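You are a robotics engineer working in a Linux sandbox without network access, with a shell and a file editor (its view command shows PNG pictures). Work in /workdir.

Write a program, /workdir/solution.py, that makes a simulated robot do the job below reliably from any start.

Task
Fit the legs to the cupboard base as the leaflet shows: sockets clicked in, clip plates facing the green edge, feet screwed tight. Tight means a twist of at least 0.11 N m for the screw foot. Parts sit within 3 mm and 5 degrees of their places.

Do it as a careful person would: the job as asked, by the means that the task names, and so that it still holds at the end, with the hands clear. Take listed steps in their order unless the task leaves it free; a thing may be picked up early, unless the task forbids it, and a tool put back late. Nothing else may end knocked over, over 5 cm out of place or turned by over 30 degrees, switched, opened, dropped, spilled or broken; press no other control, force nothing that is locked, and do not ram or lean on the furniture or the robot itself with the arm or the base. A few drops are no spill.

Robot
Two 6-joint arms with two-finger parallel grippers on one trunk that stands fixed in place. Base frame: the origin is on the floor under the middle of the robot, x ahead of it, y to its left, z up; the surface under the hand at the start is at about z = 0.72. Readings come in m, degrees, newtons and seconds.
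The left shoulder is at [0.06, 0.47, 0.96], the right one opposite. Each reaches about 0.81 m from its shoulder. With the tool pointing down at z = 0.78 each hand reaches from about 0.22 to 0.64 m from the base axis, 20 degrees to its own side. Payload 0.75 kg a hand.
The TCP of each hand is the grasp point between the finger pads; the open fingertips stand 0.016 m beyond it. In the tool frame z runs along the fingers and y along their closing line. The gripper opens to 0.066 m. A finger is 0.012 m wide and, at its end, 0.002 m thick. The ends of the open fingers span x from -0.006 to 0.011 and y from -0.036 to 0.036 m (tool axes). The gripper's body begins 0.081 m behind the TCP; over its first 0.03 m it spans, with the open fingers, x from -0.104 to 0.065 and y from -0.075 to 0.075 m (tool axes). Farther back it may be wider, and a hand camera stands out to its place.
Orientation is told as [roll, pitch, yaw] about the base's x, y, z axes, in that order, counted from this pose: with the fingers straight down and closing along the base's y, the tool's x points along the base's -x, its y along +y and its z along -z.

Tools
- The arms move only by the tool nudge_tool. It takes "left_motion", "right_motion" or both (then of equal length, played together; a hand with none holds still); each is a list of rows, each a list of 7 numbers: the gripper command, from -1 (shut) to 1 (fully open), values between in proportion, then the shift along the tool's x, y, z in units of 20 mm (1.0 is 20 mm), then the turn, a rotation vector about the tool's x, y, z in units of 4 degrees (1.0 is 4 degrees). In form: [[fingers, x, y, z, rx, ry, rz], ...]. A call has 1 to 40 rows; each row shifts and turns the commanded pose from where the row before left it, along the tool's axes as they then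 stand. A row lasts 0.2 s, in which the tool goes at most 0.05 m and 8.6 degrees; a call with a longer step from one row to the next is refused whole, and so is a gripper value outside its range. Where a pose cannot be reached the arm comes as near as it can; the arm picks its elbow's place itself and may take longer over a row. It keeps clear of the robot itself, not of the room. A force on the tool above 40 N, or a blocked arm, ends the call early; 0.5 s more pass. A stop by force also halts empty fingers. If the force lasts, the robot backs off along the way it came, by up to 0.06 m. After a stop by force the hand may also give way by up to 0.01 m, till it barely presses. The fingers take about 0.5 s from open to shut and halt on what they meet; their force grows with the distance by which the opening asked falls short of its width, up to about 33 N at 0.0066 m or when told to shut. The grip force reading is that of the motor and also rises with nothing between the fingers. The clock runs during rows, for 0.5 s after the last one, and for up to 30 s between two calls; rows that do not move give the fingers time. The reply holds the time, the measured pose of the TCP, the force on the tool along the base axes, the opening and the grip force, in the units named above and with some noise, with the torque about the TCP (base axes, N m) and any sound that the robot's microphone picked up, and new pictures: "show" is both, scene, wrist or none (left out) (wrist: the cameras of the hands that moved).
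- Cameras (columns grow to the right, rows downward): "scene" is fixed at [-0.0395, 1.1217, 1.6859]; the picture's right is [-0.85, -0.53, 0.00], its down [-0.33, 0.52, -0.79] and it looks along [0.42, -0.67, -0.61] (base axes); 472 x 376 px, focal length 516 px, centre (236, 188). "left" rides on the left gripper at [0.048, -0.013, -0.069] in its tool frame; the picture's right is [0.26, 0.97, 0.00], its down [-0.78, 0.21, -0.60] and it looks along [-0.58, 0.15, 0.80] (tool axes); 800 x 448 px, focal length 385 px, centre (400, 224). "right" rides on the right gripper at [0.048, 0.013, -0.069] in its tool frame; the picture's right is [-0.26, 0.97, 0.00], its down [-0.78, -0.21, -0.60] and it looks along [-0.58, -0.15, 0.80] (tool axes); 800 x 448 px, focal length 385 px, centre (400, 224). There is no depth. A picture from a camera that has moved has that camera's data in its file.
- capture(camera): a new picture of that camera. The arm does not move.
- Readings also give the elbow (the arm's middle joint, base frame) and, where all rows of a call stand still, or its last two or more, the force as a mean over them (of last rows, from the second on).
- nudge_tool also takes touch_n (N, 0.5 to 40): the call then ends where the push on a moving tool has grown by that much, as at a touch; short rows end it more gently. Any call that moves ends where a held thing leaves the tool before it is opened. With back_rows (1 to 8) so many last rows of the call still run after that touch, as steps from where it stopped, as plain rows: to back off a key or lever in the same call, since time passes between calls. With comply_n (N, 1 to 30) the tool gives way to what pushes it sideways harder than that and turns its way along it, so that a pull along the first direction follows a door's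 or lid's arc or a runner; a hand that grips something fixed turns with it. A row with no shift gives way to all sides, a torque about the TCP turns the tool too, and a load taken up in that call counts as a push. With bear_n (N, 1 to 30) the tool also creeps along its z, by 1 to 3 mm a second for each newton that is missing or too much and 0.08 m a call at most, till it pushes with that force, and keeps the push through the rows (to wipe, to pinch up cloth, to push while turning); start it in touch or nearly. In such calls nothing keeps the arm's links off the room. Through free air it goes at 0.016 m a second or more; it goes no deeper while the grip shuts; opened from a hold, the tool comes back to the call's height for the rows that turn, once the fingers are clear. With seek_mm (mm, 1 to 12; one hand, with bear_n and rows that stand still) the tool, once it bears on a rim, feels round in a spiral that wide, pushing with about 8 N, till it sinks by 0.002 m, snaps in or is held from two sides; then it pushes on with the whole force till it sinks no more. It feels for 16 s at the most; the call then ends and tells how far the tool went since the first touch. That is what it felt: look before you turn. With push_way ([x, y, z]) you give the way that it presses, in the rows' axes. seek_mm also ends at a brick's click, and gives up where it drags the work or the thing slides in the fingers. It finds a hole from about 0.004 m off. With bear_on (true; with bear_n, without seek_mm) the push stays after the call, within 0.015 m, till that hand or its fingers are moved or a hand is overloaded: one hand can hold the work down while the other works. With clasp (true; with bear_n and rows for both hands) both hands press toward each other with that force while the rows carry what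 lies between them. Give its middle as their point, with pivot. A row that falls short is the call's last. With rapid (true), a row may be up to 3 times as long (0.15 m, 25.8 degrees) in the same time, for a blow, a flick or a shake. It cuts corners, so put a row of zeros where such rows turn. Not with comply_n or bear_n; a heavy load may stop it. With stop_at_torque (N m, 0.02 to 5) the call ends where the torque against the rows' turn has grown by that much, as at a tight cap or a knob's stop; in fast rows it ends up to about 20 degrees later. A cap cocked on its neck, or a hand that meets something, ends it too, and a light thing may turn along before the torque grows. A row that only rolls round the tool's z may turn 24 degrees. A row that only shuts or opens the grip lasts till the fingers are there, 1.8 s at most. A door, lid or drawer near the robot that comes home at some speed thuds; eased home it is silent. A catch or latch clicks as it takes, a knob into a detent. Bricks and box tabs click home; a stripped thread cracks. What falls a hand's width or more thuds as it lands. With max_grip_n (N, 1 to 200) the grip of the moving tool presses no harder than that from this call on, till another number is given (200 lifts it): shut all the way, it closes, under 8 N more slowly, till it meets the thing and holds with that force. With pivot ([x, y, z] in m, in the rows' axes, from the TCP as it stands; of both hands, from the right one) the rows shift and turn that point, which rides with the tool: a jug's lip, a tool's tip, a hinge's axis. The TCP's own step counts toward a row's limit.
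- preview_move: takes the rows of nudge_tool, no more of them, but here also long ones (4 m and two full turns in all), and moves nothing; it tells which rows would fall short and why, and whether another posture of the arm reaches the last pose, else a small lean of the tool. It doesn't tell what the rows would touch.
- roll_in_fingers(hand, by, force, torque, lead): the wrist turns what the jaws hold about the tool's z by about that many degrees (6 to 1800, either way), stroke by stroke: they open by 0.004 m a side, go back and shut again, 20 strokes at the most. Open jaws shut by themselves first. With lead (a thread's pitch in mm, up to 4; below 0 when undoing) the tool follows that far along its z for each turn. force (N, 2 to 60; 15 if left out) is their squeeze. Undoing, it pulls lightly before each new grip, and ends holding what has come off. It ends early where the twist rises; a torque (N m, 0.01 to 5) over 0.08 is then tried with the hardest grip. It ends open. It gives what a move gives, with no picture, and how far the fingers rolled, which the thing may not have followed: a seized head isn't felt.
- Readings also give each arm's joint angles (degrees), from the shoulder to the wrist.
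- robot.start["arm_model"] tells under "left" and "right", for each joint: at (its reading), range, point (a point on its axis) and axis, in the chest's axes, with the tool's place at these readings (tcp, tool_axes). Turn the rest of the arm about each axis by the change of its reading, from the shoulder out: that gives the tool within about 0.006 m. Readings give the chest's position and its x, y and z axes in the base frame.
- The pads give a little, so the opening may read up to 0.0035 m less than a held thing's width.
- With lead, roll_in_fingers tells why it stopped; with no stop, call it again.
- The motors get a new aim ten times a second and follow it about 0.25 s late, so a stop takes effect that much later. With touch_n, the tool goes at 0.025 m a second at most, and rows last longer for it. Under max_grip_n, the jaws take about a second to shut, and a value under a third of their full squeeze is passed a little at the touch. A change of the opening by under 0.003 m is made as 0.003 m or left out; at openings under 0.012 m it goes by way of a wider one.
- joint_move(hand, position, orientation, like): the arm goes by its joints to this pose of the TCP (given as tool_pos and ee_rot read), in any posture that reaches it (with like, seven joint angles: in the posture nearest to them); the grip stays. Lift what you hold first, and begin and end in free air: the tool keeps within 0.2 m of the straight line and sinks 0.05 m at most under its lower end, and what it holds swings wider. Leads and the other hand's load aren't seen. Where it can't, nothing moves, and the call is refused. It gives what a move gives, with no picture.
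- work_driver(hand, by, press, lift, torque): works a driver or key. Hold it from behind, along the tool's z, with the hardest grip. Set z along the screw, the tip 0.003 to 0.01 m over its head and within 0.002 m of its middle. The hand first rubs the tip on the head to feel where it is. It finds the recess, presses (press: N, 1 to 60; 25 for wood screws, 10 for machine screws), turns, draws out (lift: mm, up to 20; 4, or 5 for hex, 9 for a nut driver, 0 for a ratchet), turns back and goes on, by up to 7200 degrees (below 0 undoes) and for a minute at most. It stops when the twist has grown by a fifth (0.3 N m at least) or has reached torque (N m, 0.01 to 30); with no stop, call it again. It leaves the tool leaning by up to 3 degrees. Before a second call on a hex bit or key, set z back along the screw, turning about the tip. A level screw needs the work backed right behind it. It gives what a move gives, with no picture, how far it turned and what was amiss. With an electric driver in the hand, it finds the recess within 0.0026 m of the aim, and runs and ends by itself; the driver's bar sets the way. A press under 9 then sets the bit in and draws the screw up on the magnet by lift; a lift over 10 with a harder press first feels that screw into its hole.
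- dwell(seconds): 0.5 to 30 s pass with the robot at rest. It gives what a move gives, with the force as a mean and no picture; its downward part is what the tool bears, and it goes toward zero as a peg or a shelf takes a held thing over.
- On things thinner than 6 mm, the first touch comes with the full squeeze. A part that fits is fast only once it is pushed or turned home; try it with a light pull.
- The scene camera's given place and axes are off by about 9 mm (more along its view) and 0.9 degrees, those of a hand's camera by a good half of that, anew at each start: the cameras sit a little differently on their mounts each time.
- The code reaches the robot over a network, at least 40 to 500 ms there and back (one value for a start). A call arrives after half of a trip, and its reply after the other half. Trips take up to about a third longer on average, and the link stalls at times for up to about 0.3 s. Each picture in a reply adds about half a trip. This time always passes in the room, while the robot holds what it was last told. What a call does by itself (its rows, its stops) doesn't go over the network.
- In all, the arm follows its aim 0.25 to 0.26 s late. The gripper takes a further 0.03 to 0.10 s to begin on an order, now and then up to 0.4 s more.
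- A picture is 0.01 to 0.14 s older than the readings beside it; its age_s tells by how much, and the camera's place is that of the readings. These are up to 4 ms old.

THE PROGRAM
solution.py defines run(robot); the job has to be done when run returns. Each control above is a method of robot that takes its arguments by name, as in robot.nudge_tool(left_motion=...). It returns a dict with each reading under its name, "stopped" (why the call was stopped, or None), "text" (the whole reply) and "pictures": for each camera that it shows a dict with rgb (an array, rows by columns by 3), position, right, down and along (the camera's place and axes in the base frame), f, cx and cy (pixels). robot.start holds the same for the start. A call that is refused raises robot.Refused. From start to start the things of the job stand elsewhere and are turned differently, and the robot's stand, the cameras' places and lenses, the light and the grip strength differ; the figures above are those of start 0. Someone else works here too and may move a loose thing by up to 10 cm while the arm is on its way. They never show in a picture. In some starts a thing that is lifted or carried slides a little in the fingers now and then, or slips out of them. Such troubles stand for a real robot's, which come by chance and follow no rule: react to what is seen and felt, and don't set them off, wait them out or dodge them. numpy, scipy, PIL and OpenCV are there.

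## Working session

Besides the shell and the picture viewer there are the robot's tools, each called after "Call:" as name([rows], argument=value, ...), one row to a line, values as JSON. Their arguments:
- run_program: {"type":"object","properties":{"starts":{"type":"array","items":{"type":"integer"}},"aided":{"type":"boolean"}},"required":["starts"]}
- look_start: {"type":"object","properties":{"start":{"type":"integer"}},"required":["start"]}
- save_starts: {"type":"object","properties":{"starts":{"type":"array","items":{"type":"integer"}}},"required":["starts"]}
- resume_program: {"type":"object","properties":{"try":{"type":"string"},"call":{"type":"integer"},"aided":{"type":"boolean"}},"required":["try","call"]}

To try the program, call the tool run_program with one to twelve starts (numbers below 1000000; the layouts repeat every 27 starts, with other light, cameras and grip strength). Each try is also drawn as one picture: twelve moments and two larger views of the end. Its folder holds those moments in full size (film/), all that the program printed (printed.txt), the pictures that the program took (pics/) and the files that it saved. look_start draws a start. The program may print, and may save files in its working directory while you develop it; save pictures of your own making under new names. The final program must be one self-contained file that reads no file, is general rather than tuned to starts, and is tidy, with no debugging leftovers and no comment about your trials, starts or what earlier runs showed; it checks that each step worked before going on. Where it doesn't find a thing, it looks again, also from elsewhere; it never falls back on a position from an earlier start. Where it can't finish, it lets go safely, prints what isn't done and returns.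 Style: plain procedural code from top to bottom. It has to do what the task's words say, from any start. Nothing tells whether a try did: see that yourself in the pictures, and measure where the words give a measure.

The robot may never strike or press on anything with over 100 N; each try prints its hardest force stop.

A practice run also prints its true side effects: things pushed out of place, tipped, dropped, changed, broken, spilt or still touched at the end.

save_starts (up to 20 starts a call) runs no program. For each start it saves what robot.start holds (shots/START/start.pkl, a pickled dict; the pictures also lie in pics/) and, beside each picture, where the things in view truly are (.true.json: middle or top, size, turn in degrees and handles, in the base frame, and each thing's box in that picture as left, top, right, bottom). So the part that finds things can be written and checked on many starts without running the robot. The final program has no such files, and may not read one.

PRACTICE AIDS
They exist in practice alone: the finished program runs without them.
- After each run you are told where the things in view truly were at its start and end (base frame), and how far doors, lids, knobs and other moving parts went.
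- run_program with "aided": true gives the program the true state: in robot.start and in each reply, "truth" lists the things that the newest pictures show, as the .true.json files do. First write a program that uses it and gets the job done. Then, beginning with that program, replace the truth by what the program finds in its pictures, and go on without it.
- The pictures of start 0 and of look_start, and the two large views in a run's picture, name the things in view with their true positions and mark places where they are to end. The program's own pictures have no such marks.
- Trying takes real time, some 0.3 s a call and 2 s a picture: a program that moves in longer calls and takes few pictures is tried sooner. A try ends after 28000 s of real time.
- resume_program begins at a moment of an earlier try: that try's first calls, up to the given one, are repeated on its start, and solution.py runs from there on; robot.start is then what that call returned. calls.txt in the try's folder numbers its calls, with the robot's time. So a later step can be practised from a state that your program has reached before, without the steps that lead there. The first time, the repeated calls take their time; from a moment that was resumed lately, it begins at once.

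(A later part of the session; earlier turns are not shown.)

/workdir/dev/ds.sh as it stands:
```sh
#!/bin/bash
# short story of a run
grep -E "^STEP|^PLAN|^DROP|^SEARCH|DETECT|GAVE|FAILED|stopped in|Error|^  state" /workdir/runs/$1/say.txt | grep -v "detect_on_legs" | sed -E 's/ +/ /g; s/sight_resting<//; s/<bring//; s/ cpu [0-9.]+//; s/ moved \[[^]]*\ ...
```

```bash
cd /workdir && dev/ds.sh 021_start13 150 | grep -v "SEARCH" | uniq -c | cut -c5-170
```

```text
  1 STEP socket 2 @33
  1   PLAN left cost 4 w40 tilt 14 lean 1 from [25 204 760] relay [-215 0 0]
  1   PLAN right cost -3 w40 tilt 0 lean 0 from [-214 -0 740]
  1 STEP tube 2 @66
  1   PLAN right cost 0 w32 tilt 0 lean 0 from [-208 129 760]
  1 STEP socket 3 @81
  1   PLAN left cost 0 w40 tilt 9 lean 1 from [25 290 760]
  1 STEP clip juggle @99
  2   PLAN right cost 0 w41 tilt 1 lean 1 from [-47 -224 747]
  1   DROP clip [-68 -253 883] lean 17
  1    DETECT 113 3 clip lean 0 TRUE [-62 -248 751] tilt 0 yaw -89 err [-0 -0 0] dyaw 0
  1   PLAN right cost 0 w41 tilt 0 lean 0 from [-55 -248 747]
  1   DROP clip [-188 -66 849] lean 46
  1    DETECT 130 6 clip lean 0 TRUE [-281 -83 733] tilt 0 yaw 67 err [1 0 -0] dyaw -0
  1   PLAN right cost 1 w41 tilt 0 lean 0 from [-285 -80 728]
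  1   PLAN right cost 3 w41 tilt 10 lean 0 from [-285 -80 728]
  1   DROP clip [-84 -171 884] lean 20
  1    DETECT 154 3 clip lean 0 TRUE [-79 -172 751] tilt 0 yaw 117 err [1 0 0 ] dyaw -1
  1   PLAN right cost 10 w41 tilt 0 lean 0 from [-83 -174 747 ]
  1   DROP clip [-115 -218 838] lean 17
  1    DETECT 166 3 clip lean 0 TRUE [-129 -207 751] tilt 0 yaw -134 err [0 -0 -0] dyaw -0
  1   PLAN right cost 0 w41 tilt 0 lean 0 from [-124 -211 746]
  1   DROP clip [-152 -198 854] lean 27
  1    DETECT 179 3
  1    DETECT 187 9
  1    DETECT 203 23
  1    DETECT 211 29
  1    DETECT 229 45
  1    DETECT 229 45 clip lean 138 TRUE [-203 -275 733] tilt 0 yaw 41 err [217 273 2] dyaw -122
  1   PLAN right cost 82 w41 tilt 11 lean 1 from [-206 -270 728]
  1   DROP clip [15 -130 844] lean 45
  1    DETECT 241 3
  1    see search<toss clip leg None FAILED worth 0.31 140/455 lean 135 TRUE [43 -103 769] tilt 0 yaw 171 err [-29 104 -35] dyaw 105
  1    DETECT 249 9
  1    DETECT 257 15 clip lean 54 TRUE [-286 -236 744] tilt 90 yaw -55 err [7 -3 -7] dyaw -162 clip lean 1 TRUE [43 -103 769] tilt 0 yaw 171 err [0 0 -0 ] d
  1   PLAN right cost 1 w41 tilt 1 lean 1 from [42 -109 765 ]
  1   DROP clip [-170 -42 855] lean 31
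  1    DETECT 274 6
  1    DETECT 282 12
  1    DETECT 286 15
  1    see search<toss clip leg None FAILED worth 0.25 116/472 lean 52 TRUE [-286 -236 744] tilt 90 yaw -55 err [4 -5 -9] dyaw -163
  1    DETECT 293 21
  1    DETECT 309 35
  1    DETECT 327 51
  1    DETECT 327 51 clip lean 135 TRUE [-201 -189 741] tilt 90 yaw 125 err [226 181 -5 ] dyaw 115
  1 STEP foot juggle @327
  2   PLAN right cost 0 w50 tilt 0 lean 0 from [25 -205 763 ]
  1   DROP foot [-177 -67 879] lean 13
  1    see search<toss clip leg None FAILED worth 0.22 32/144 lean 136 TRUE [-197 -189 741] tilt 90 yaw 124 err [221 179 -7] dyaw 117
  1    DETECT 347 6 foot lean 70 TRUE [-231 -157 738] tilt 71 yaw -34 err [0 -0 -0] clip lean 22 TRUE [-197 -189 741] tilt 90 yaw 124 err [222 189 0] dyaw 1
  1    DETECT 355 12
  1    DETECT 359 15
  1    see search<toss clip leg None FAILED worth 0.39 148/382 lean 14 TRUE [-197 -189 741] tilt 90 yaw 124 err [224 189 4] dyaw 135
  1    DETECT 366 21
  1    DETECT 382 35
  1    DETECT 400 51
  1    DETECT 400 51 clip lean 35 TRUE [-197 -189 741] tilt 90 yaw 124 err [63 191 -1 ] dyaw 141
  1   PLAN right cost 5 w50 tilt 14 lean 71 from [-230 -157 737]
  1   DROP foot [13 -69 893] lean 69
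  1    DETECT 417 6 foot lean 47 TRUE [250 -101 738] tilt 70 yaw -46 err [-8 -9 -5]
  1    see search<toss clip leg None FAILED worth 0.23 81/346 lean 37 TRUE [-193 -186 741] tilt 90 yaw 125 err [60 182 0] dyaw 143
  1    DETECT 425 12
  1    DETECT 429 15
  1    DETECT 436 21
  1    DETECT 452 35
  1    DETECT 470 51
  1    DETECT 470 51 clip lean 133 TRUE [-193 -186 741] tilt 90 yaw 125 err [204 180 -4] dyaw 107
  1   PLAN right cost 80 w50 tilt 0 lean 0 from [25 -290 763]
  1   DROP foot [-7 -255 899] lean 61
  1    DETECT 485 3
  1    see search<toss foot leg None FAILED worth 0.41 70/170 lean 47 TRUE [250 -101 738] tilt 70 yaw -46 err [-18 -6 0]
  1    DETECT 488 6 foot lean 70 TRUE [250 -101 738] tilt 70 yaw -46 err [-0 -1 0] foot lean 100 TRUE [250 -101 738] tilt 70 yaw -46 err [-29 -10 8]
  1    see search<toss clip leg None FAILED worth 0.20 26/133 lean 136 TRUE [-194 -164 741] tilt 90 yaw 145 err [213 158 1] dyaw 93
  1    see search<toss foot leg None FAILED worth 0.18 11/11 lean 69 TRUE [250 -101 738] tilt 70 yaw -46 err [4 1 -2]
  1    DETECT 491 9 foot lean 70 TRUE [-190 -192 738] tilt 71 yaw -131 err [0 0 1]
  1    see search<toss foot leg None FAILED worth 0.42 277/522 lean 70 TRUE [-190 -192 738] tilt 71 yaw -131 err [0 0 0]
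  1    DETECT 499 15
  1    DETECT 515 29 foot lean 70 TRUE [-190 -192 738] tilt 71 yaw -131 err [0 0 1]
  1    DETECT 533 45
  1    DETECT 533 45 clip lean 20 TRUE [-194 -164 741] tilt 90 yaw 145 err [225 156 -1] dyaw 128 clip lean 18 TRUE [-194 -164 741] tilt 90 yaw 145 err [71 1
  1   PLAN right cost 3 w50 tilt 22 lean 70 from [-189 -191 739]
  1   #539 take_hold<main r t2262 n8 [-195 -163 775] stopped row 8 (right hand): the force on the tool passed its limit at 44 N (the readings are from after
  1   PLAN right cost 5 w50 tilt 27 lean 71 from [-189 -192 738 ]
  1   DROP foot [-22 -230 874 ] lean 56
  1    DETECT 558 3
  1    see search<toss clip leg None FAILED worth 0.34 64/189 lean 20 TRUE [-199 -115 744] tilt 90 yaw -154 err [230 108 -1] dyaw 62
  1    DETECT 561 6 clip lean 56 TRUE [-199 -115 744] tilt 90 yaw -154 err [59 50 1] dyaw 62
  1    see search<toss clip leg None FAILED worth 0.37 198/541 lean 18 TRUE [-199 -115 744] tilt 90 yaw -154 err [84 111 -7] dyaw 64
  1    see search<toss clip leg None FAILED worth 0.29 118/404 lean 55 TRUE [-199 -115 744] tilt 90 yaw -154 err [56 49 -5] dyaw 66
  1    DETECT 577 20 foot lean 71 TRUE [-31 -184 756] tilt 70 yaw -110 err [0 -0 0]
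  1    DETECT 585 26
  1    see search<toss foot leg None FAILED worth 0.45 204/389 lean 102 TRUE [250 -101 738] tilt 70 yaw -46 err [-30 -7 8]
  1    DETECT 593 32 foot lean 43 TRUE [250 -101 738] tilt 70 yaw -46 err [-4 2 -7 ]
  1    DETECT 611 48
  1    DETECT 611 48 clip lean 153 TRUE [-199 -115 744] tilt 90 yaw -154 err [383 109 -3 ] dyaw 61 clip lean 135 TRUE [-199 -115 744] tilt 90 yaw -154 err [
  1   PLAN right cost 6 w50 tilt 11 lean 72 from [-30 -184 756]
  1   DROP foot [-110 -237 862] lean 56
  1    DETECT 625 3 foot lean 70 TRUE [-70 -290 756] tilt 70 yaw -107 err [0 -0 -0]
  1   PLAN right cost 2 w50 tilt 40 lean 70 from [-69 -290 755]
  1   DROP foot [-1 -124 897] lean 67
  1    see search<toss foot leg None FAILED worth 0.38 96/156 lean 44 TRUE [250 -101 738] tilt 70 yaw -46 err [-1 1 -8]
  1    see search<toss clip leg None FAILED worth 0.38 81/211 lean 147 TRUE [-199 -115 744] tilt 90 yaw -154 err [385 110 -1] dyaw 60
  1    see search<toss clip leg None FAILED worth 0.31 96/307 lean 135 TRUE [-199 -115 744] tilt 90 yaw -154 err [212 113 -10] dyaw 63
  1    DETECT 643 6 foot lean 70 TRUE [52 -34 774] tilt 70 yaw -170 err [0 -1 0]
  1    DETECT 649 10 foot lean 71 TRUE [250 -101 738] tilt 70 yaw -46 err [0 -0 0]
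  1    DETECT 657 16
  1    DETECT 660 18
  1    DETECT 676 32
  1    DETECT 694 48
  1    DETECT 694 48 clip lean 149 TRUE [-199 -115 744] tilt 90 yaw -154 err [222 112 -4] dyaw 40 clip lean 147 TRUE [-199 -115 744] tilt 90 yaw -154 err [4
  1   PLAN right cost 11 w50 tilt 18 lean 70 from [52 -35 774] relay [-90 0 71]
  1   PLAN right cost -0 w50 tilt 42 lean 71 from [-88 0 773]
  1   DROP foot [-40 5 868] lean 6
  1    see search<toss clip leg None FAILED worth 0.33 121/366 lean 145 TRUE [-199 -115 744] tilt 90 yaw -154 err [221 112 -4] dyaw 43
  1    see search<toss clip leg None FAILED worth 0.36 35/97 lean 139 TRUE [-199 -115 744] tilt 90 yaw -154 err [399 118 -13] dyaw 63
  1    DETECT 726 6 clip lean 30 TRUE [-199 -115 744] tilt 90 yaw -154 err [5 -13 -25] dyaw -2
  1    see search<toss foot leg None FAILED worth 0.41 277/415 lean 70 TRUE [250 -101 738] tilt 70 yaw -46 err [0 -0 0]
  1    see search<toss clip leg None FAILED worth 0.35 94/267 lean 30 TRUE [-199 -115 744] tilt 90 yaw -154 err [5 -13 -25] dyaw -2
  1    DETECT 734 12 clip lean 162 TRUE [-199 -115 744] tilt 90 yaw -154 err [-6 13 -2] dyaw 7
  1    see search<toss clip leg None FAILED worth 0.36 129/358 lean 163 TRUE [-199 -115 744] tilt 90 yaw -154 err [-5 10 -6] dyaw 6
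  1    DETECT 738 15 clip lean 90 TRUE [-199 -115 744] tilt 90 yaw -154 err [0 -0 -0] dyaw -180 foot lean 71 TRUE [-69 152 756] tilt 71 yaw 69 err [0 -0 -0]
  1    DETECT 745 21
  1    DETECT 761 35
  1    DETECT 779 51
  1    DETECT 779 51 clip lean 42 TRUE [-199 -115 744] tilt 90 yaw -154 err [67 122 -13] dyaw 65 foot lean 32 TRUE [250 -101 738] tilt 70 yaw -46 err [-9 0 
  1 STEP socket juggle @779
  2   PLAN left cost 4 w40 tilt 20 lean 0 from [111 289 760] relay [-215 80 0]
  1   PLAN right cost -2 w40 tilt 20 lean 0 from [-214 79 740]
  1   DROP socket [-179 -295 882 ] lean 48
  1    DETECT 807 3 socket lean 179 TRUE [-289 -286 741] tilt 180 yaw 31 err [0 -0 -1]
  1   PLAN right cost 17 w58m tilt 40 lean 179 from [-288 -286 739] relay [-110 -290 108]
  1   PLAN right cost 2 w40 tilt 63 lean 108 from [-103 -289 764]
  1   DROP socket [9 -260 894 ] lean 35
  1    DETECT 834 3 socket lean 0 TRUE [20 -287 775] tilt 0 yaw -78 err [-0 -0 -0]
  1   PLAN right cost 0 w40 tilt 20 lean 0 from [20 -287 774]
  1   DROP socket [-42 -264 841] lean 26
  1    DETECT 847 3 socket lean 23 TRUE [-42 -258 760] tilt 23 yaw -39 err [1 -0 -0]
  1 STEP tube juggle @847
  2   PLAN left cost 0 w32 tilt 11 lean 1 from [-121 289 780]
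  1   DROP tube [-208 75 853] lean 17
  1    see search<toss clip leg None FAILED worth 0.43 88/204 lean 38 TRUE [-199 -115 744] tilt 90 yaw -154 err [77 123 -12] dyaw 64
  1    DETECT 865 6 tube lean 89 TRUE [-233 35 736] tilt 90 yaw 149 err [1 -0 -1 ]
  1    see search<toss foot leg None FAILED worth 0.38 70/127 lean 34 TRUE [250 -101 738] tilt 70 yaw -46 err [-14 1 -4]
  1    DETECT 873 12
  1    DETECT 881 18
  1    DETECT 887 22
  1    DETECT 903 36
  1    DETECT 921 52
  1    DETECT 921 52 foot lean 25 TRUE [250 -101 738] tilt 70 yaw -46 err [-11 -0 -7] clip lean 19 TRUE [-199 -115 744] tilt 90 yaw -154 err [76 112 -6] dya
  1   PLAN right cost 10 w32 tilt 23 lean 88 from [-231 34 734]
  1   DROP tube [25 -45 881] lean 78
  1    see search<toss foot leg None FAILED worth 0.30 80/161 lean 26 TRUE [250 -101 738] tilt 70 yaw -46 err [-15 0 -4]
  1    see search<toss clip leg None FAILED worth 0.25 109/437 lean 15 TRUE [-199 -115 744] tilt 90 yaw -154 err [85 112 -5] dyaw 62
  1    DETECT 938 6 foot lean 71 TRUE [250 -101 738] tilt 70 yaw -46 err [-4 -11 0] tube lean 89 TRUE [25 -47 772] tilt 90 yaw 155 err [1 -0 -0]
  1    see search<toss socket leg None FAILED worth 0.40 88/176 lean 27 TRUE [-42 -258 760] tilt 23 yaw -39 err [2 -5 -2]
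  1    DETECT 946 12 socket lean 22 TRUE [-42 -258 760] tilt 23 yaw -39 err [1 -1 -1]
  1    see search<toss socket leg None FAILED worth 0.37 104/230 lean 25 TRUE [-42 -258 760] tilt 23 yaw -39 err [1 -4 -2]
  1    DETECT 949 14 socket lean 12 TRUE [-42 -258 760] tilt 23 yaw -39 err [-0 6 -3]
  1    see search<toss socket leg None FAILED worth 0.24 91/257 lean 11 TRUE [-42 -258 760] tilt 23 yaw -39 err [0 3 -4]
  1    DETECT 957 20
  1    see search<toss foot leg None FAILED worth 0.45 183/326 lean 74 TRUE [250 -101 738] tilt 70 yaw -46 err [-1 -11 0]
  1    DETECT 973 34 socket lean 23 TRUE [-42 -258 760] tilt 23 yaw -39 err [0 -0 -0] foot lean 54 TRUE [250 -101 738] tilt 70 yaw -46 err [0 -9 -7]
  1    DETECT 991 50
  1    DETECT 991 50 clip lean 169 TRUE [-199 -115 744] tilt 90 yaw -154 err [242 95 3] dyaw 62
  1   PLAN right cost 8 w32 tilt 44 lean 88 from [26 -47 771]
  1   DROP tube [12 -101 882] lean 46
  1    see search<toss clip leg None FAILED worth 0.31 141/449 lean 174 TRUE [-199 -115 744] tilt 90 yaw -154 err [241 100 1] dyaw 63
  1    DETECT 1008 6 clip lean 48 TRUE [-274 -236 744] tilt 90 yaw -53 err [14 14 4] dyaw -151 tube lean 95 TRUE [57 -143 776] tilt 96 yaw 101 err [1 -0 -0]
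```

```bash
cd /workdir; ls; ls src dev runs; wc -l src/*; cat dev/mk.sh
```

```text
dev
pics
runs
shots
solution.py
src
start0
dev:
cache
cal.pkl
ds.sh
dv.py
e1.py
e2.py
e3.py
e4.py
e5.py
exp.py
geo0.py
juggle.py
lib0.py
lib1.py
log.py
m2.py
mk.sh
mont.py
ov.py
ov2.py
plot.py
pp.sh
sm.sh
t1.py
t10.py
t11.py
t12.py
t13.py
t14.py
t2.py
t20.py
t21.py
t22.py
t23.py
t24.py
t25.py
t26.py
t27.py
t28.py
t29.py
t3.py
t30.py
t31.py
t32.py
t4.py
t40.py
t41.py
t42.py
t43.py
t44.py
t45.py
t46.py
t47.py
t5.py
t50.py
t51.py
t52.py
t53.py
t54.py
t55.py
t56.py
t57.py
t58.py
t59.py
t6.py
t60.py
t61.py
t62.py
t63.py
t64.py
t7.py
t8.py
t9.py
x1.py
x2.py
x3.py

runs:
002_start1
004_start0
005_start1
006_start0
006_start5
006_start7
007_start3
007_start7
008_start0
008_start2
008_start3
008_start5
009_start2
010_start0
010_start2
010_start3
010_start5
011_start2
012_start0
012_start1
012_start12
012_start18
012_start22
012_start23
012_start24
012_start26
012_start3
012_start4
012_start5
012_start8
013_start2
013_start5
014_start0
014_start2
014_start3
014_start4
015_start2
016_start2
017_start2
018_start2
019_start0
019_start18
019_start2
019_start3
019_start4
019_start5
020_start1
020_start10
020_start3
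020_start4
021_start13
021_start7

src:
a_math.py
b_shapes.py
c_see.py
d_move.py
e_calib.py
f_parts.py
g_plan.py
h_work.py
i_screw.py
j_run.py
  149 src/a_math.py
   93 src/b_shapes.py
  162 src/c_see.py
  188 src/d_move.py
  203 src/e_calib.py
  360 src/f_parts.py
  221 src/g_plan.py
  242 src/h_work.py
   79 src/i_screw.py
   72 src/j_run.py
 1769 total
#!/bin/bash
# usage: mk.sh [extra python lines or files]
cd /workdir; cat src/[a-w]_*.py dev/log.py > solution.py
for a in "$@"; do if [ -f "$a" ]; then cat "$a" >> solution.py; else echo "$a" >> solution.py; fi; done
python -c "import ast;ast.parse(open('solution.py').read())" && python -m pyflakes solution.py 2>/dev/null | head
```

```bash
cd /workdir; cat src/a_math.py src/b_shapes.py src/c_see.py
```

```text
"""Fit four legs to a cupboard base: sockets, tubes, plinth clips and screw feet, in the leaflet's order.

All places are told in the panel's frame: x from the green edge to the back, y to the left, z up from the floor.
Poses are 4 x 4 matrices, lengths are in metres and angles in radians.
"""
from functools import cache, partial
from itertools import product

import cv2
import numpy as np
from scipy.spatial.transform import Rotation

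cv2.setNumThreads(1)
MM = 0.001
DEG = np.pi / 180
HANDS = ("left", "right")
OTHER = {"left": "right", "right": "left"}
SIDE = {"left": 1, "right": -1}
WORK_AHEAD = 0.52


# ---------------------------------------------------------------- poses

def pose(rotation=None, place=(0, 0, 0)):
    T = np.eye(4)
    if rotation is not None:
        T[:3, :3] = rotation
    T[:3, 3] = place
    return T


def shift(x=0.0, y=0.0, z=0.0):
    return pose(None, (x, y, z))


def turn_z(angle):
    c, s = np.cos(angle), np.sin(angle)
    return np.array([[c, -s, 0, 0], [s, c, 0, 0], [0, 0, 1, 0], [0, 0, 0, 1.0]])


def turn_y(angle):
    c, s = np.cos(angle), np.sin(angle)
    return np.array([[c, 0, s, 0], [0, 1, 0, 0], [-s, 0, c, 0], [0, 0, 0, 1.0]])


def inverse(T):
    return pose(T[:3, :3].T, -T[:3, 3] @ T[:3, :3])


def moved(T, points):
    return np.asarray(points) @ T[:3, :3].T + T[:3, 3]


def from_step(step):
    """The pose of a shift and a rotation vector."""
    return pose(cv2.Rodrigues(np.array(step[3:6], float))[0], step[:3])


def to_step(T):
    return np.r_[T[:3, 3], Rotation.from_matrix(T[:3, :3]).as_rotvec()]


def length(vector):
    return float(np.linalg.norm(vector))


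def wrapped(angle):
    return (angle + np.pi) % (2 * np.pi) - np.pi


def heading(vector):
    return float(np.arctan2(vector[1], vector[0]))


def lean(T):
    """How far the z axis of a pose is from upright."""
    return float(np.arccos(np.clip(T[2, 2], -1, 1)))


def between(A, B, share):
    return A @ from_step(to_step(inverse(A) @ B) * share)


# ---------------------------------------------------------------- the arms' geometry

UPPER_ARM = np.array([0.05955, 0.0, 0.3])
FOREARM = 0.3
WRIST_TO_TCP = 0.1997
SHOULDERS = {"left": np.array([0.06, 0.47, 0.96]), "right": np.array([0.06, -0.47, 0.96])}
FINGERS_DOWN = turn_y(np.pi)


def forward(q):
    """The tool's pose, seen from the shoulder."""
    return (turn_z(q[0]) @ turn_y(q[1]) @ shift(*UPPER_ARM) @ turn_y(q[2]) @ shift(z=FOREARM)
            @ turn_z(q[3]) @ turn_y(q[4]) @ turn_z(q[5]) @ shift(z=WRIST_TO_TCP))


def backward(T):
    """The joint angles for a tool pose seen from the shoulder; the elbow is straight where it is too far."""
    wrist = T[:3, 3] - T[:3, 2] * WRIST_TO_TCP
    upper, bent = length(UPPER_ARM), np.arctan2(UPPER_ARM[0], UPPER_ARM[2])
    elbow = np.arccos(np.clip((wrist @ wrist - upper ** 2 - FOREARM ** 2) / (2 * upper * FOREARM), -1, 1))
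    waist = heading(wrist)
    shoulder = (np.arctan2(np.hypot(wrist[0], wrist[1]), wrist[2]) - bent
                - np.arctan2(FOREARM * np.sin(elbow), upper + FOREARM * np.cos(elbow)))
    rest = (turn_z(waist) @ turn_y(shoulder + elbow + bent)).T[:3, :3] @ T[:3, :3]
    return np.array([waist, shoulder, elbow + bent, np.arctan2(rest[1, 2], rest[0, 2]),
                     np.arccos(np.clip(rest[2, 2], -1, 1)), np.arctan2(rest[2, 1], -rest[2, 0])])


def weight_on(q):
    """About what torque the arm's own weight puts on each joint."""
    pitch = q[1] + q[2]
    wrist = 0.8 * (np.sin(pitch) * np.cos(q[4]) + np.cos(pitch) * np.sin(q[4]) * np.cos(q[3]))
    elbow = 3.75 * np.sin(pitch) + wrist
    return np.array([0, 6.2 * np.sin(q[1] + 0.2) + elbow, elbow, 0, wrist, 0])


def aimed(toward, tilt):
    """Fingers that lean from straight down by tilt toward a heading, and close along a level line."""
    return turn_z(toward) @ turn_y(-tilt) @ FINGERS_DOWN


def read_joints(reply, hand):
    rotation = Rotation.from_euler("xyz", reply[hand + "_ee_rot"], degrees=True).as_matrix()
    return backward(pose(rotation, np.array(reply[hand + "_tool_pos"]) - SHOULDERS[hand]) @ FINGERS_DOWN)


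def picture_pose(picture):
    u, _, v = np.linalg.svd(np.array([picture["right"], picture["down"], picture["along"]], float).T)
    return pose(u @ v, picture["position"])


# An arm's model: six joint offsets, the shoulder's place, the camera's shift and turn, and the sag of three joints.

def true_tool(model, q):
    sag = np.array([0, model[15], model[16], 0, model[17], 0])
    return shift(*model[6:9]) @ forward(q + model[:6] + sag * weight_on(q))


def true_camera(model, mount, q):
    return true_tool(model, q) @ mount @ from_step(model[9:15])


def joints_for(model, tool):
    q = backward(shift(*-model[6:9]) @ tool) - model[:6]
    return q - np.array([0, model[15], model[16], 0, model[17], 0]) * weight_on(q)


# ---------------------------------------------------------------- the kit's shapes

def ring(radius, z, count=40, centre=(0, 0)):
    angles = np.arange(count) * 2 * np.pi / count
    return np.c_[centre[0] + radius * np.cos(angles), centre[1] + radius * np.sin(angles), np.full(count, z)]


def drum(radius, low, high):
    return np.vstack([ring(radius, low), ring(radius, high)])


def block(xs, ys, zs):
    return np.array([(x, y, z) for x in xs for y in ys for z in zs], float)


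TABLE_Z, BOARD_Z, PANEL_Z = 0.72, 0.738, 0.756
PANEL_FACE = np.array([(-0.132, -0.132, PANEL_Z), (0.14, -0.132, PANEL_Z), (0.14, 0.132, PANEL_Z), (-0.132, 0.132, PANEL_Z)])
HOLES = [np.array([x, y, PANEL_Z]) for x in (0.096, -0.096) for y in (-0.088, 0.088)]
HOLE_RIMS = [ring(0.0078, PANEL_Z, 24, hole)[::-1] for hole in HOLES]

# The board, the panel in its jig, and the two holders: their spans along x and y, and their tops.
LEVELS = [((-0.165, 0.165), (-0.37, 0.37), BOARD_Z), ((-0.152, 0.152), (-0.144, 0.144), 0.748),
          ((-0.14, 0.14), (-0.132, 0.132), PANEL_Z), ((0, 0.137), (0.178, 0.317), 0.75), ((0, 0.137), (-0.317, -0.178), 0.764)]

# Each part's frame has its origin at its lower end and z along its axis; a clip's plate lies toward its x.
COUNTS = {"socket": 4, "tube": 4, "clip": 2, "foot": 4}
STEPS = [(kind, leg) for kind in COUNTS for leg in range(4 - COUNTS[kind], 4)]
# For each kind: how high over its hole it comes to rest when put in, how far it slides to get there, and what carries it.
SEATS = {"socket": (-0.01, 0.01, None), "tube": (0.004, 0.028, "socket"), "clip": (0.032, 0.057, "tube"), "foot": (0.075, 0.014, "tube")}
DRUMS = {"socket": [(0.0072, 0, 0.01), (0.029, 0.01, 0.014), (0.02, 0.014, 0.042)],
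         "tube": [(0.016, 0, 0.085)],
         "foot": [(0.0116, 0, 0.024), (0.0191, 0.024, 0.039), (0.025, 0.039, 0.046)]}
BORES = {"socket": (0.0165, 0.042), "tube": (0.0123, 0.085)}
# The ways in which the round parts can rest: leaning by so many degrees, and sunk so deep into a hole.
STANDING = [("socket", 0, 0.01), ("socket", 0, 0), ("tube", 0, 0), ("foot", 0, 0.024), ("foot", 0, 0)]
FALLEN = [("socket", 25, 0), ("socket", 108, 0), ("socket", 180, 0), ("tube", 90, 0), ("foot", 71, 0), ("foot", 180, 0)]
CLIP_ANGLES = np.linspace(-149, 149, 21) * DEG
CLIP_RING = [np.array([(r * np.cos(a), r * np.sin(a), z) for r in (0.0165, 0.0205) for a in pair for z in (0, 0.018)])
             for pair in zip(CLIP_ANGLES[::2], CLIP_ANGLES[2::2])]
CLIP_PLATE = block((0.026, 0.0298), (-0.0217, 0.0217), (0, 0.026))
PIECES = {kind: [drum(*one) for one in drums] for kind, drums in DRUMS.items()}
PIECES["foot"][0] = np.vstack([ring(0.0092, 0), drum(0.0116, 0.0024, 0.024)])
PIECES["foot"][2] = np.vstack([ring(0.0191, 0.0378), drum(0.025, 0.0391, 0.045), ring(0.024, 0.046)])
PIECES["clip"] = CLIP_RING + [block((0.018, 0.026), (-0.008, 0.008), (0, 0.018)), CLIP_PLATE]
PIECES["tube over clip"] = [drum(0.016, 0.046, 0.085)]
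PIECES["socket over flange"] = PIECES["socket"][2:]
FLANGE = drum(0.029, 0, 0.004)
MIDDLES = {"socket": (0, 0, 0.021), "tube": (0, 0, 0.0425), "clip": (0, 0, 0.009), "foot": (0, 0, 0.023)}


def arc(radius, z):
    return np.c_[radius * np.cos(CLIP_ANGLES), radius * np.sin(CLIP_ANGLES), np.full(len(CLIP_ANGLES), z)]


def ground_under(points):
    heights = np.full(points.shape[:-1], TABLE_Z)
    for (x0, x1), (y0, y1), top in LEVELS:
        heights[(points[..., 0] > x0) & (points[..., 0] < x1) & (points[..., 1] > y0) & (points[..., 1] < y1)] = top
    return heights


def clutter_at(points):
    """How high the hands stay over the leaflet's stand, the far end of the bench and the rag."""
    x, y = points[..., 0], points[..., 1]
    return np.maximum(np.minimum(TABLE_Z + 2.2 * (x - np.where(y > -0.08, 0.17, 0.3)), 0.98), 0.79 * ((x > 0.04) & (y < -0.385)))


def lowest(kind, T):
    return min(moved(T, piece)[:, 2].min() for piece in PIECES[kind])


def middle(part):
    return moved(part["pose"], MIDDLES[part["kind"]])


def outside_by(kind, points):
    """How far points in a round part's frame lie outside it."""
    out = np.hypot(points[:, 0], points[:, 1])
    return np.min([np.maximum(out - radius, np.maximum(low - points[:, 2], points[:, 2] - high))
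                   for radius, low, high in DRUMS[kind]], axis=0)


def finger_blades(opening):
    blade = np.vstack([block((-0.0014, 0.0086), (0, 0.0016), (0.0172,)), block((-0.018, 0.018), (0.0045, 0.0223), (-0.03,))])
    return [(blade + (0, opening / 2, 0)) * (1, side, 1) for side in (-1, 1)]


def finger_pieces(opening):
    blade = np.vstack([block((-0.0014, 0.0086), (0, 0.0016), (0.0172,)), block((-0.03, 0.025), (0.007, 0.037), (-0.063,))])
    knuckle = drum(0.013, 0.005, 0.027)[::2, [0, 2, 1]] + (0.0145, 0, -0.0455)
    root = block((-0.03, 0.024), (0.006, 0.03), (-0.08, -0.05))
    return [(piece + (0, opening / 2, 0)) * (1, side, 1) for side in (-1, 1) for piece in (blade, knuckle, root)]

# ---------------------------------------------------------------- fitting outlines to pictures

def new_view(picture, camera):
    """A picture with its camera. In "tone" all that is light or coloured stands out from the black parts."""
    rgb = cv2.GaussianBlur(np.asarray(picture["rgb"], np.float32), (0, 0), 0.8)
    layers = {"rgb": rgb, "grey": rgb.mean(axis=2), "blue": rgb[..., 2], "tone": 2 * rgb.max(axis=2) - rgb.min(axis=2)}
    return {**{name: np.minimum(layer + 0.5, 255).astype(np.uint8) for name, layer in layers.items()},
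            "camera": camera, "f": picture["f"], "centre": np.array([picture["cx"], picture["cy"]]) - 0.5,
            "hidden": np.zeros(rgb.shape[:2], np.uint8)}


def pixels(view, points):
    """Pixels of points that are given in the camera's frame."""
    return view["centre"] + view["f"] * points[..., :2] / np.maximum(points[..., 2:], 0.004)


def sample(image, at):
    at = np.asarray(at, np.float32)
    flat = at.reshape(-1, 2)
    flat = np.vstack([flat, np.zeros((-len(flat) % 256 or 256, 2), np.float32)]).reshape(-1, 256, 2)
    values = cv2.remap(image, flat, None, cv2.INTER_LINEAR, borderMode=cv2.BORDER_REPLICATE).astype(np.float32)
    return values.reshape((-1,) + image.shape[2:])[:at.size // 2].reshape(at.shape[:-1] + image.shape[2:])


def inside(view, at, margin=4):
    rows, columns = view["grey"].shape
    return ((at[..., 0] > margin) & (at[..., 0] < columns - 1 - margin)
            & (at[..., 1] > margin) & (at[..., 1] < rows - 1 - margin))


def paint(view, T, pieces, mask=None):
    """The pixels that the convex pieces of a thing at T cover."""
    mask = np.zeros_like(view["hidden"]) if mask is None else mask
    seen = inverse(view["camera"]) @ T
    for piece in pieces:
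        points = moved(seen, piece)
        if points[:, 2].max() > 0.01:
            corners = cv2.convexHull(np.round(pixels(view, points) * 4).astype(np.int32))
            cv2.fillConvexPoly(mask, corners, 255, shift=2)
    return mask


def widened(mask, by):
    return cv2.dilate(mask, cv2.getStructuringElement(cv2.MORPH_ELLIPSE, (2 * by + 1,) * 2))


def grid_pixels(view, xs, ys, z):
    """The pixels of a level grid of points, and which of these are in sight."""
    here = moved(inverse(view["camera"]), np.stack(np.broadcast_arrays(xs[:, None], ys[None, :], z), axis=-1))
    at = pixels(view, here)
    return at, inside(view, at) & (here[..., 2] > 0.05) & (sample(view["hidden"], at) == 0)


def along_edges(view, seen, starts, ends):
    """Points along edges a few pixels apart, with the picture's direction to the right of each edge."""
    a, b = moved(seen, starts), moved(seen, ends)
    spans = np.linalg.norm(pixels(view, b) - pixels(view, a), axis=1)
    reached = np.cumsum(np.clip(spans, 0, 900))
    marks = np.arange(1.5, reached[-1], 3.0)
    edge = np.searchsorted(reached, marks)
    share = ((reached[edge] - marks) / np.clip(spans[edge], 1e-6, 900))[:, None]
    points = ends[edge] + share * (starts[edge] - ends[edge])
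    here = moved(seen, points)
    run = pixels(view, here + 0.01 * (b - a)[edge]) - pixels(view, here)
    run /= np.linalg.norm(run, axis=1, keepdims=True) + 1e-12
    ahead = here[:, 2] > 0.015
    return points[ahead], np.c_[-run[:, 1], run[:, 0]][ahead]


def silhouette(view, T, pieces):
    """Points on the outline of a thing, with the outward direction in the picture."""
    seen = inverse(view["camera"]) @ T
    starts, ends = [], []
    for piece in pieces:
        hull = cv2.convexHull(pixels(view, moved(seen, piece)).astype(np.float32), clockwise=True, returnPoints=False)[:, 0]
        starts.append(piece[hull])
        ends.append(piece[np.roll(hull, -1)])
    points, outward = along_edges(view, seen, np.vstack(starts), np.vstack(ends))
    free = sample(paint(view, T, pieces), pixels(view, moved(seen, points)) + 2.0 * outward) < 100
    return points[free], outward[free]


def loop_edges(view, T, loop):
    """Points along a loop that runs anticlockwise round a face, with the direction away from that face."""
    return along_edges(view, inverse(view["camera"]) @ T, loop, np.roll(loop, -1, axis=0))


def find_edges(image, at, outward, sense, reach):
    """Search across each point for an edge; sense 1 is bright outside, -1 dark outside, 0 either."""
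    steps = np.arange(-reach - 3, reach + 3.1, 0.5)
    values = sample(image, at[:, None] + steps[None, :, None] * outward[:, None])
    rise = values[:, 3:] - values[:, :-3]
    rise = np.where(sense[:, None] == 0, np.abs(rise), rise * sense[:, None])
    middle = steps[3:] - 0.75
    best = 2 + np.argmax((rise * np.exp(-0.5 * (middle / (reach + 1.0)) ** 2))[:, 2:-2], axis=1)
    index = np.arange(len(at))
    a, b, c = rise[index, best - 1], rise[index, best], rise[index, best + 1]
    offset = middle[best] + 0.5 * np.clip(0.5 * (a - c) / np.minimum(a - 2 * b + c, -1e-6), -1, 1)
    return offset, np.where((b >= a) & (b >= c), b, 0)


def fit(views, A, B, outline, spread, reaches, channel="grey"):
    """Move a thing at A @ B by a small step between the two, till its outline lies on the pictures' edges.

    outline(view, T) gives points, their outward directions and the sense of each edge; spread is the step's
    covariance beforehand. Returned are the pose, the step, what the pictures alone say of it, and how many
    outline points were in sight and on an edge.
    """
    step, prior = np.zeros(6), np.linalg.inv(spread)
    known, told, on_edge, in_sight = np.zeros((6, 6)), np.zeros(6), 0, 0
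    for reach in reaches:
        slopes, offsets, in_sight = [], [], 0
        frame = A @ from_step(step)
        for view in views:
            points, outward, sense = outline(view, frame @ B)
            seen = inverse(view["camera"]) @ frame
            local = moved(B, points)
            here = moved(seen, local)
            at = pixels(view, here)
            keep = inside(view, at) & (sample(view["hidden"], at) == 0)
            if not keep.any():
                continue
            in_sight += int(keep.sum())
            offset, strength = find_edges(view[channel], at[keep], outward[keep], sense[keep], reach)
            good = (strength > 4) & (sample(view["hidden"], at[keep] + offset[:, None] * outward[keep]) == 0)
            here, normal, local = here[keep][good], outward[keep][good], local[keep][good]
            pull = np.c_[normal, -(normal * here[:, :2]).sum(axis=1) / here[:, 2]] * view["f"] / here[:, 2:]
            pull = pull @ seen[:3, :3]
            slopes.append(np.c_[pull, np.cross(local, pull)])
            offsets.append(offset[good])
        if not slopes:
            break
        J, r = np.vstack(slopes), np.concatenate(offsets)
        change = np.zeros(6)
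        for scale in np.array([1.0, 0.6, 0.35, 0.2, 0.2]) * (reach + 1.0):
            weights = 1 / (1 + ((r - J @ change) / scale) ** 2) ** 2 / max(1.5, 0.6 * reach) ** 2
            known, told = J.T @ (J * weights[:, None]), J.T @ (weights * r)
            change = np.linalg.solve(known + prior, told - prior @ step)
        on_edge = int((np.abs(r - J @ change) < max(1.0, reach - 1.0)).sum())
        told = told + known @ step
        step = to_step(from_step(step) @ from_step(change))
    return {"pose": A @ from_step(step) @ B, "step": step, "known": known, "told": told,
            "on_edge": on_edge, "in_sight": in_sight, "share": on_edge / max(in_sight, 1)}


def spread_of(shifts, turns):
    return np.diag(np.r_[np.ones(3) * shifts, np.ones(3) * turns] ** 2)


def panel_outline(view, T, legs=()):
    """The panel's edges and holes, and the flanges on the given legs. An edge is left out where the panel's side shows
    as a thin strip, whose two borders could be mistaken for each other."""
    points, outward = loop_edges(view, T, PANEL_FACE)
    top, bottom = (pixels(view, moved(inverse(view["camera"]) @ T, points - (0, 0, down))) for down in (0, PANEL_Z - BOARD_Z))
    strip = ((bottom - top) * outward).sum(axis=1)
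    plain = (strip < 1) | (strip > 12) | (points[:, 0] < -0.1319)
    edges = [(points[plain], outward[plain])] + [loop_edges(view, T, hole) for hole in HOLE_RIMS]
    light_inside = sum(len(points) for points, _ in edges)
    edges += [silhouette(view, T, [FLANGE + HOLES[leg]]) for leg in legs]
    points, outward = (np.vstack(column) for column in zip(*edges))
    return points, outward, np.where(np.arange(len(points)) < light_inside, -1, 1)
```

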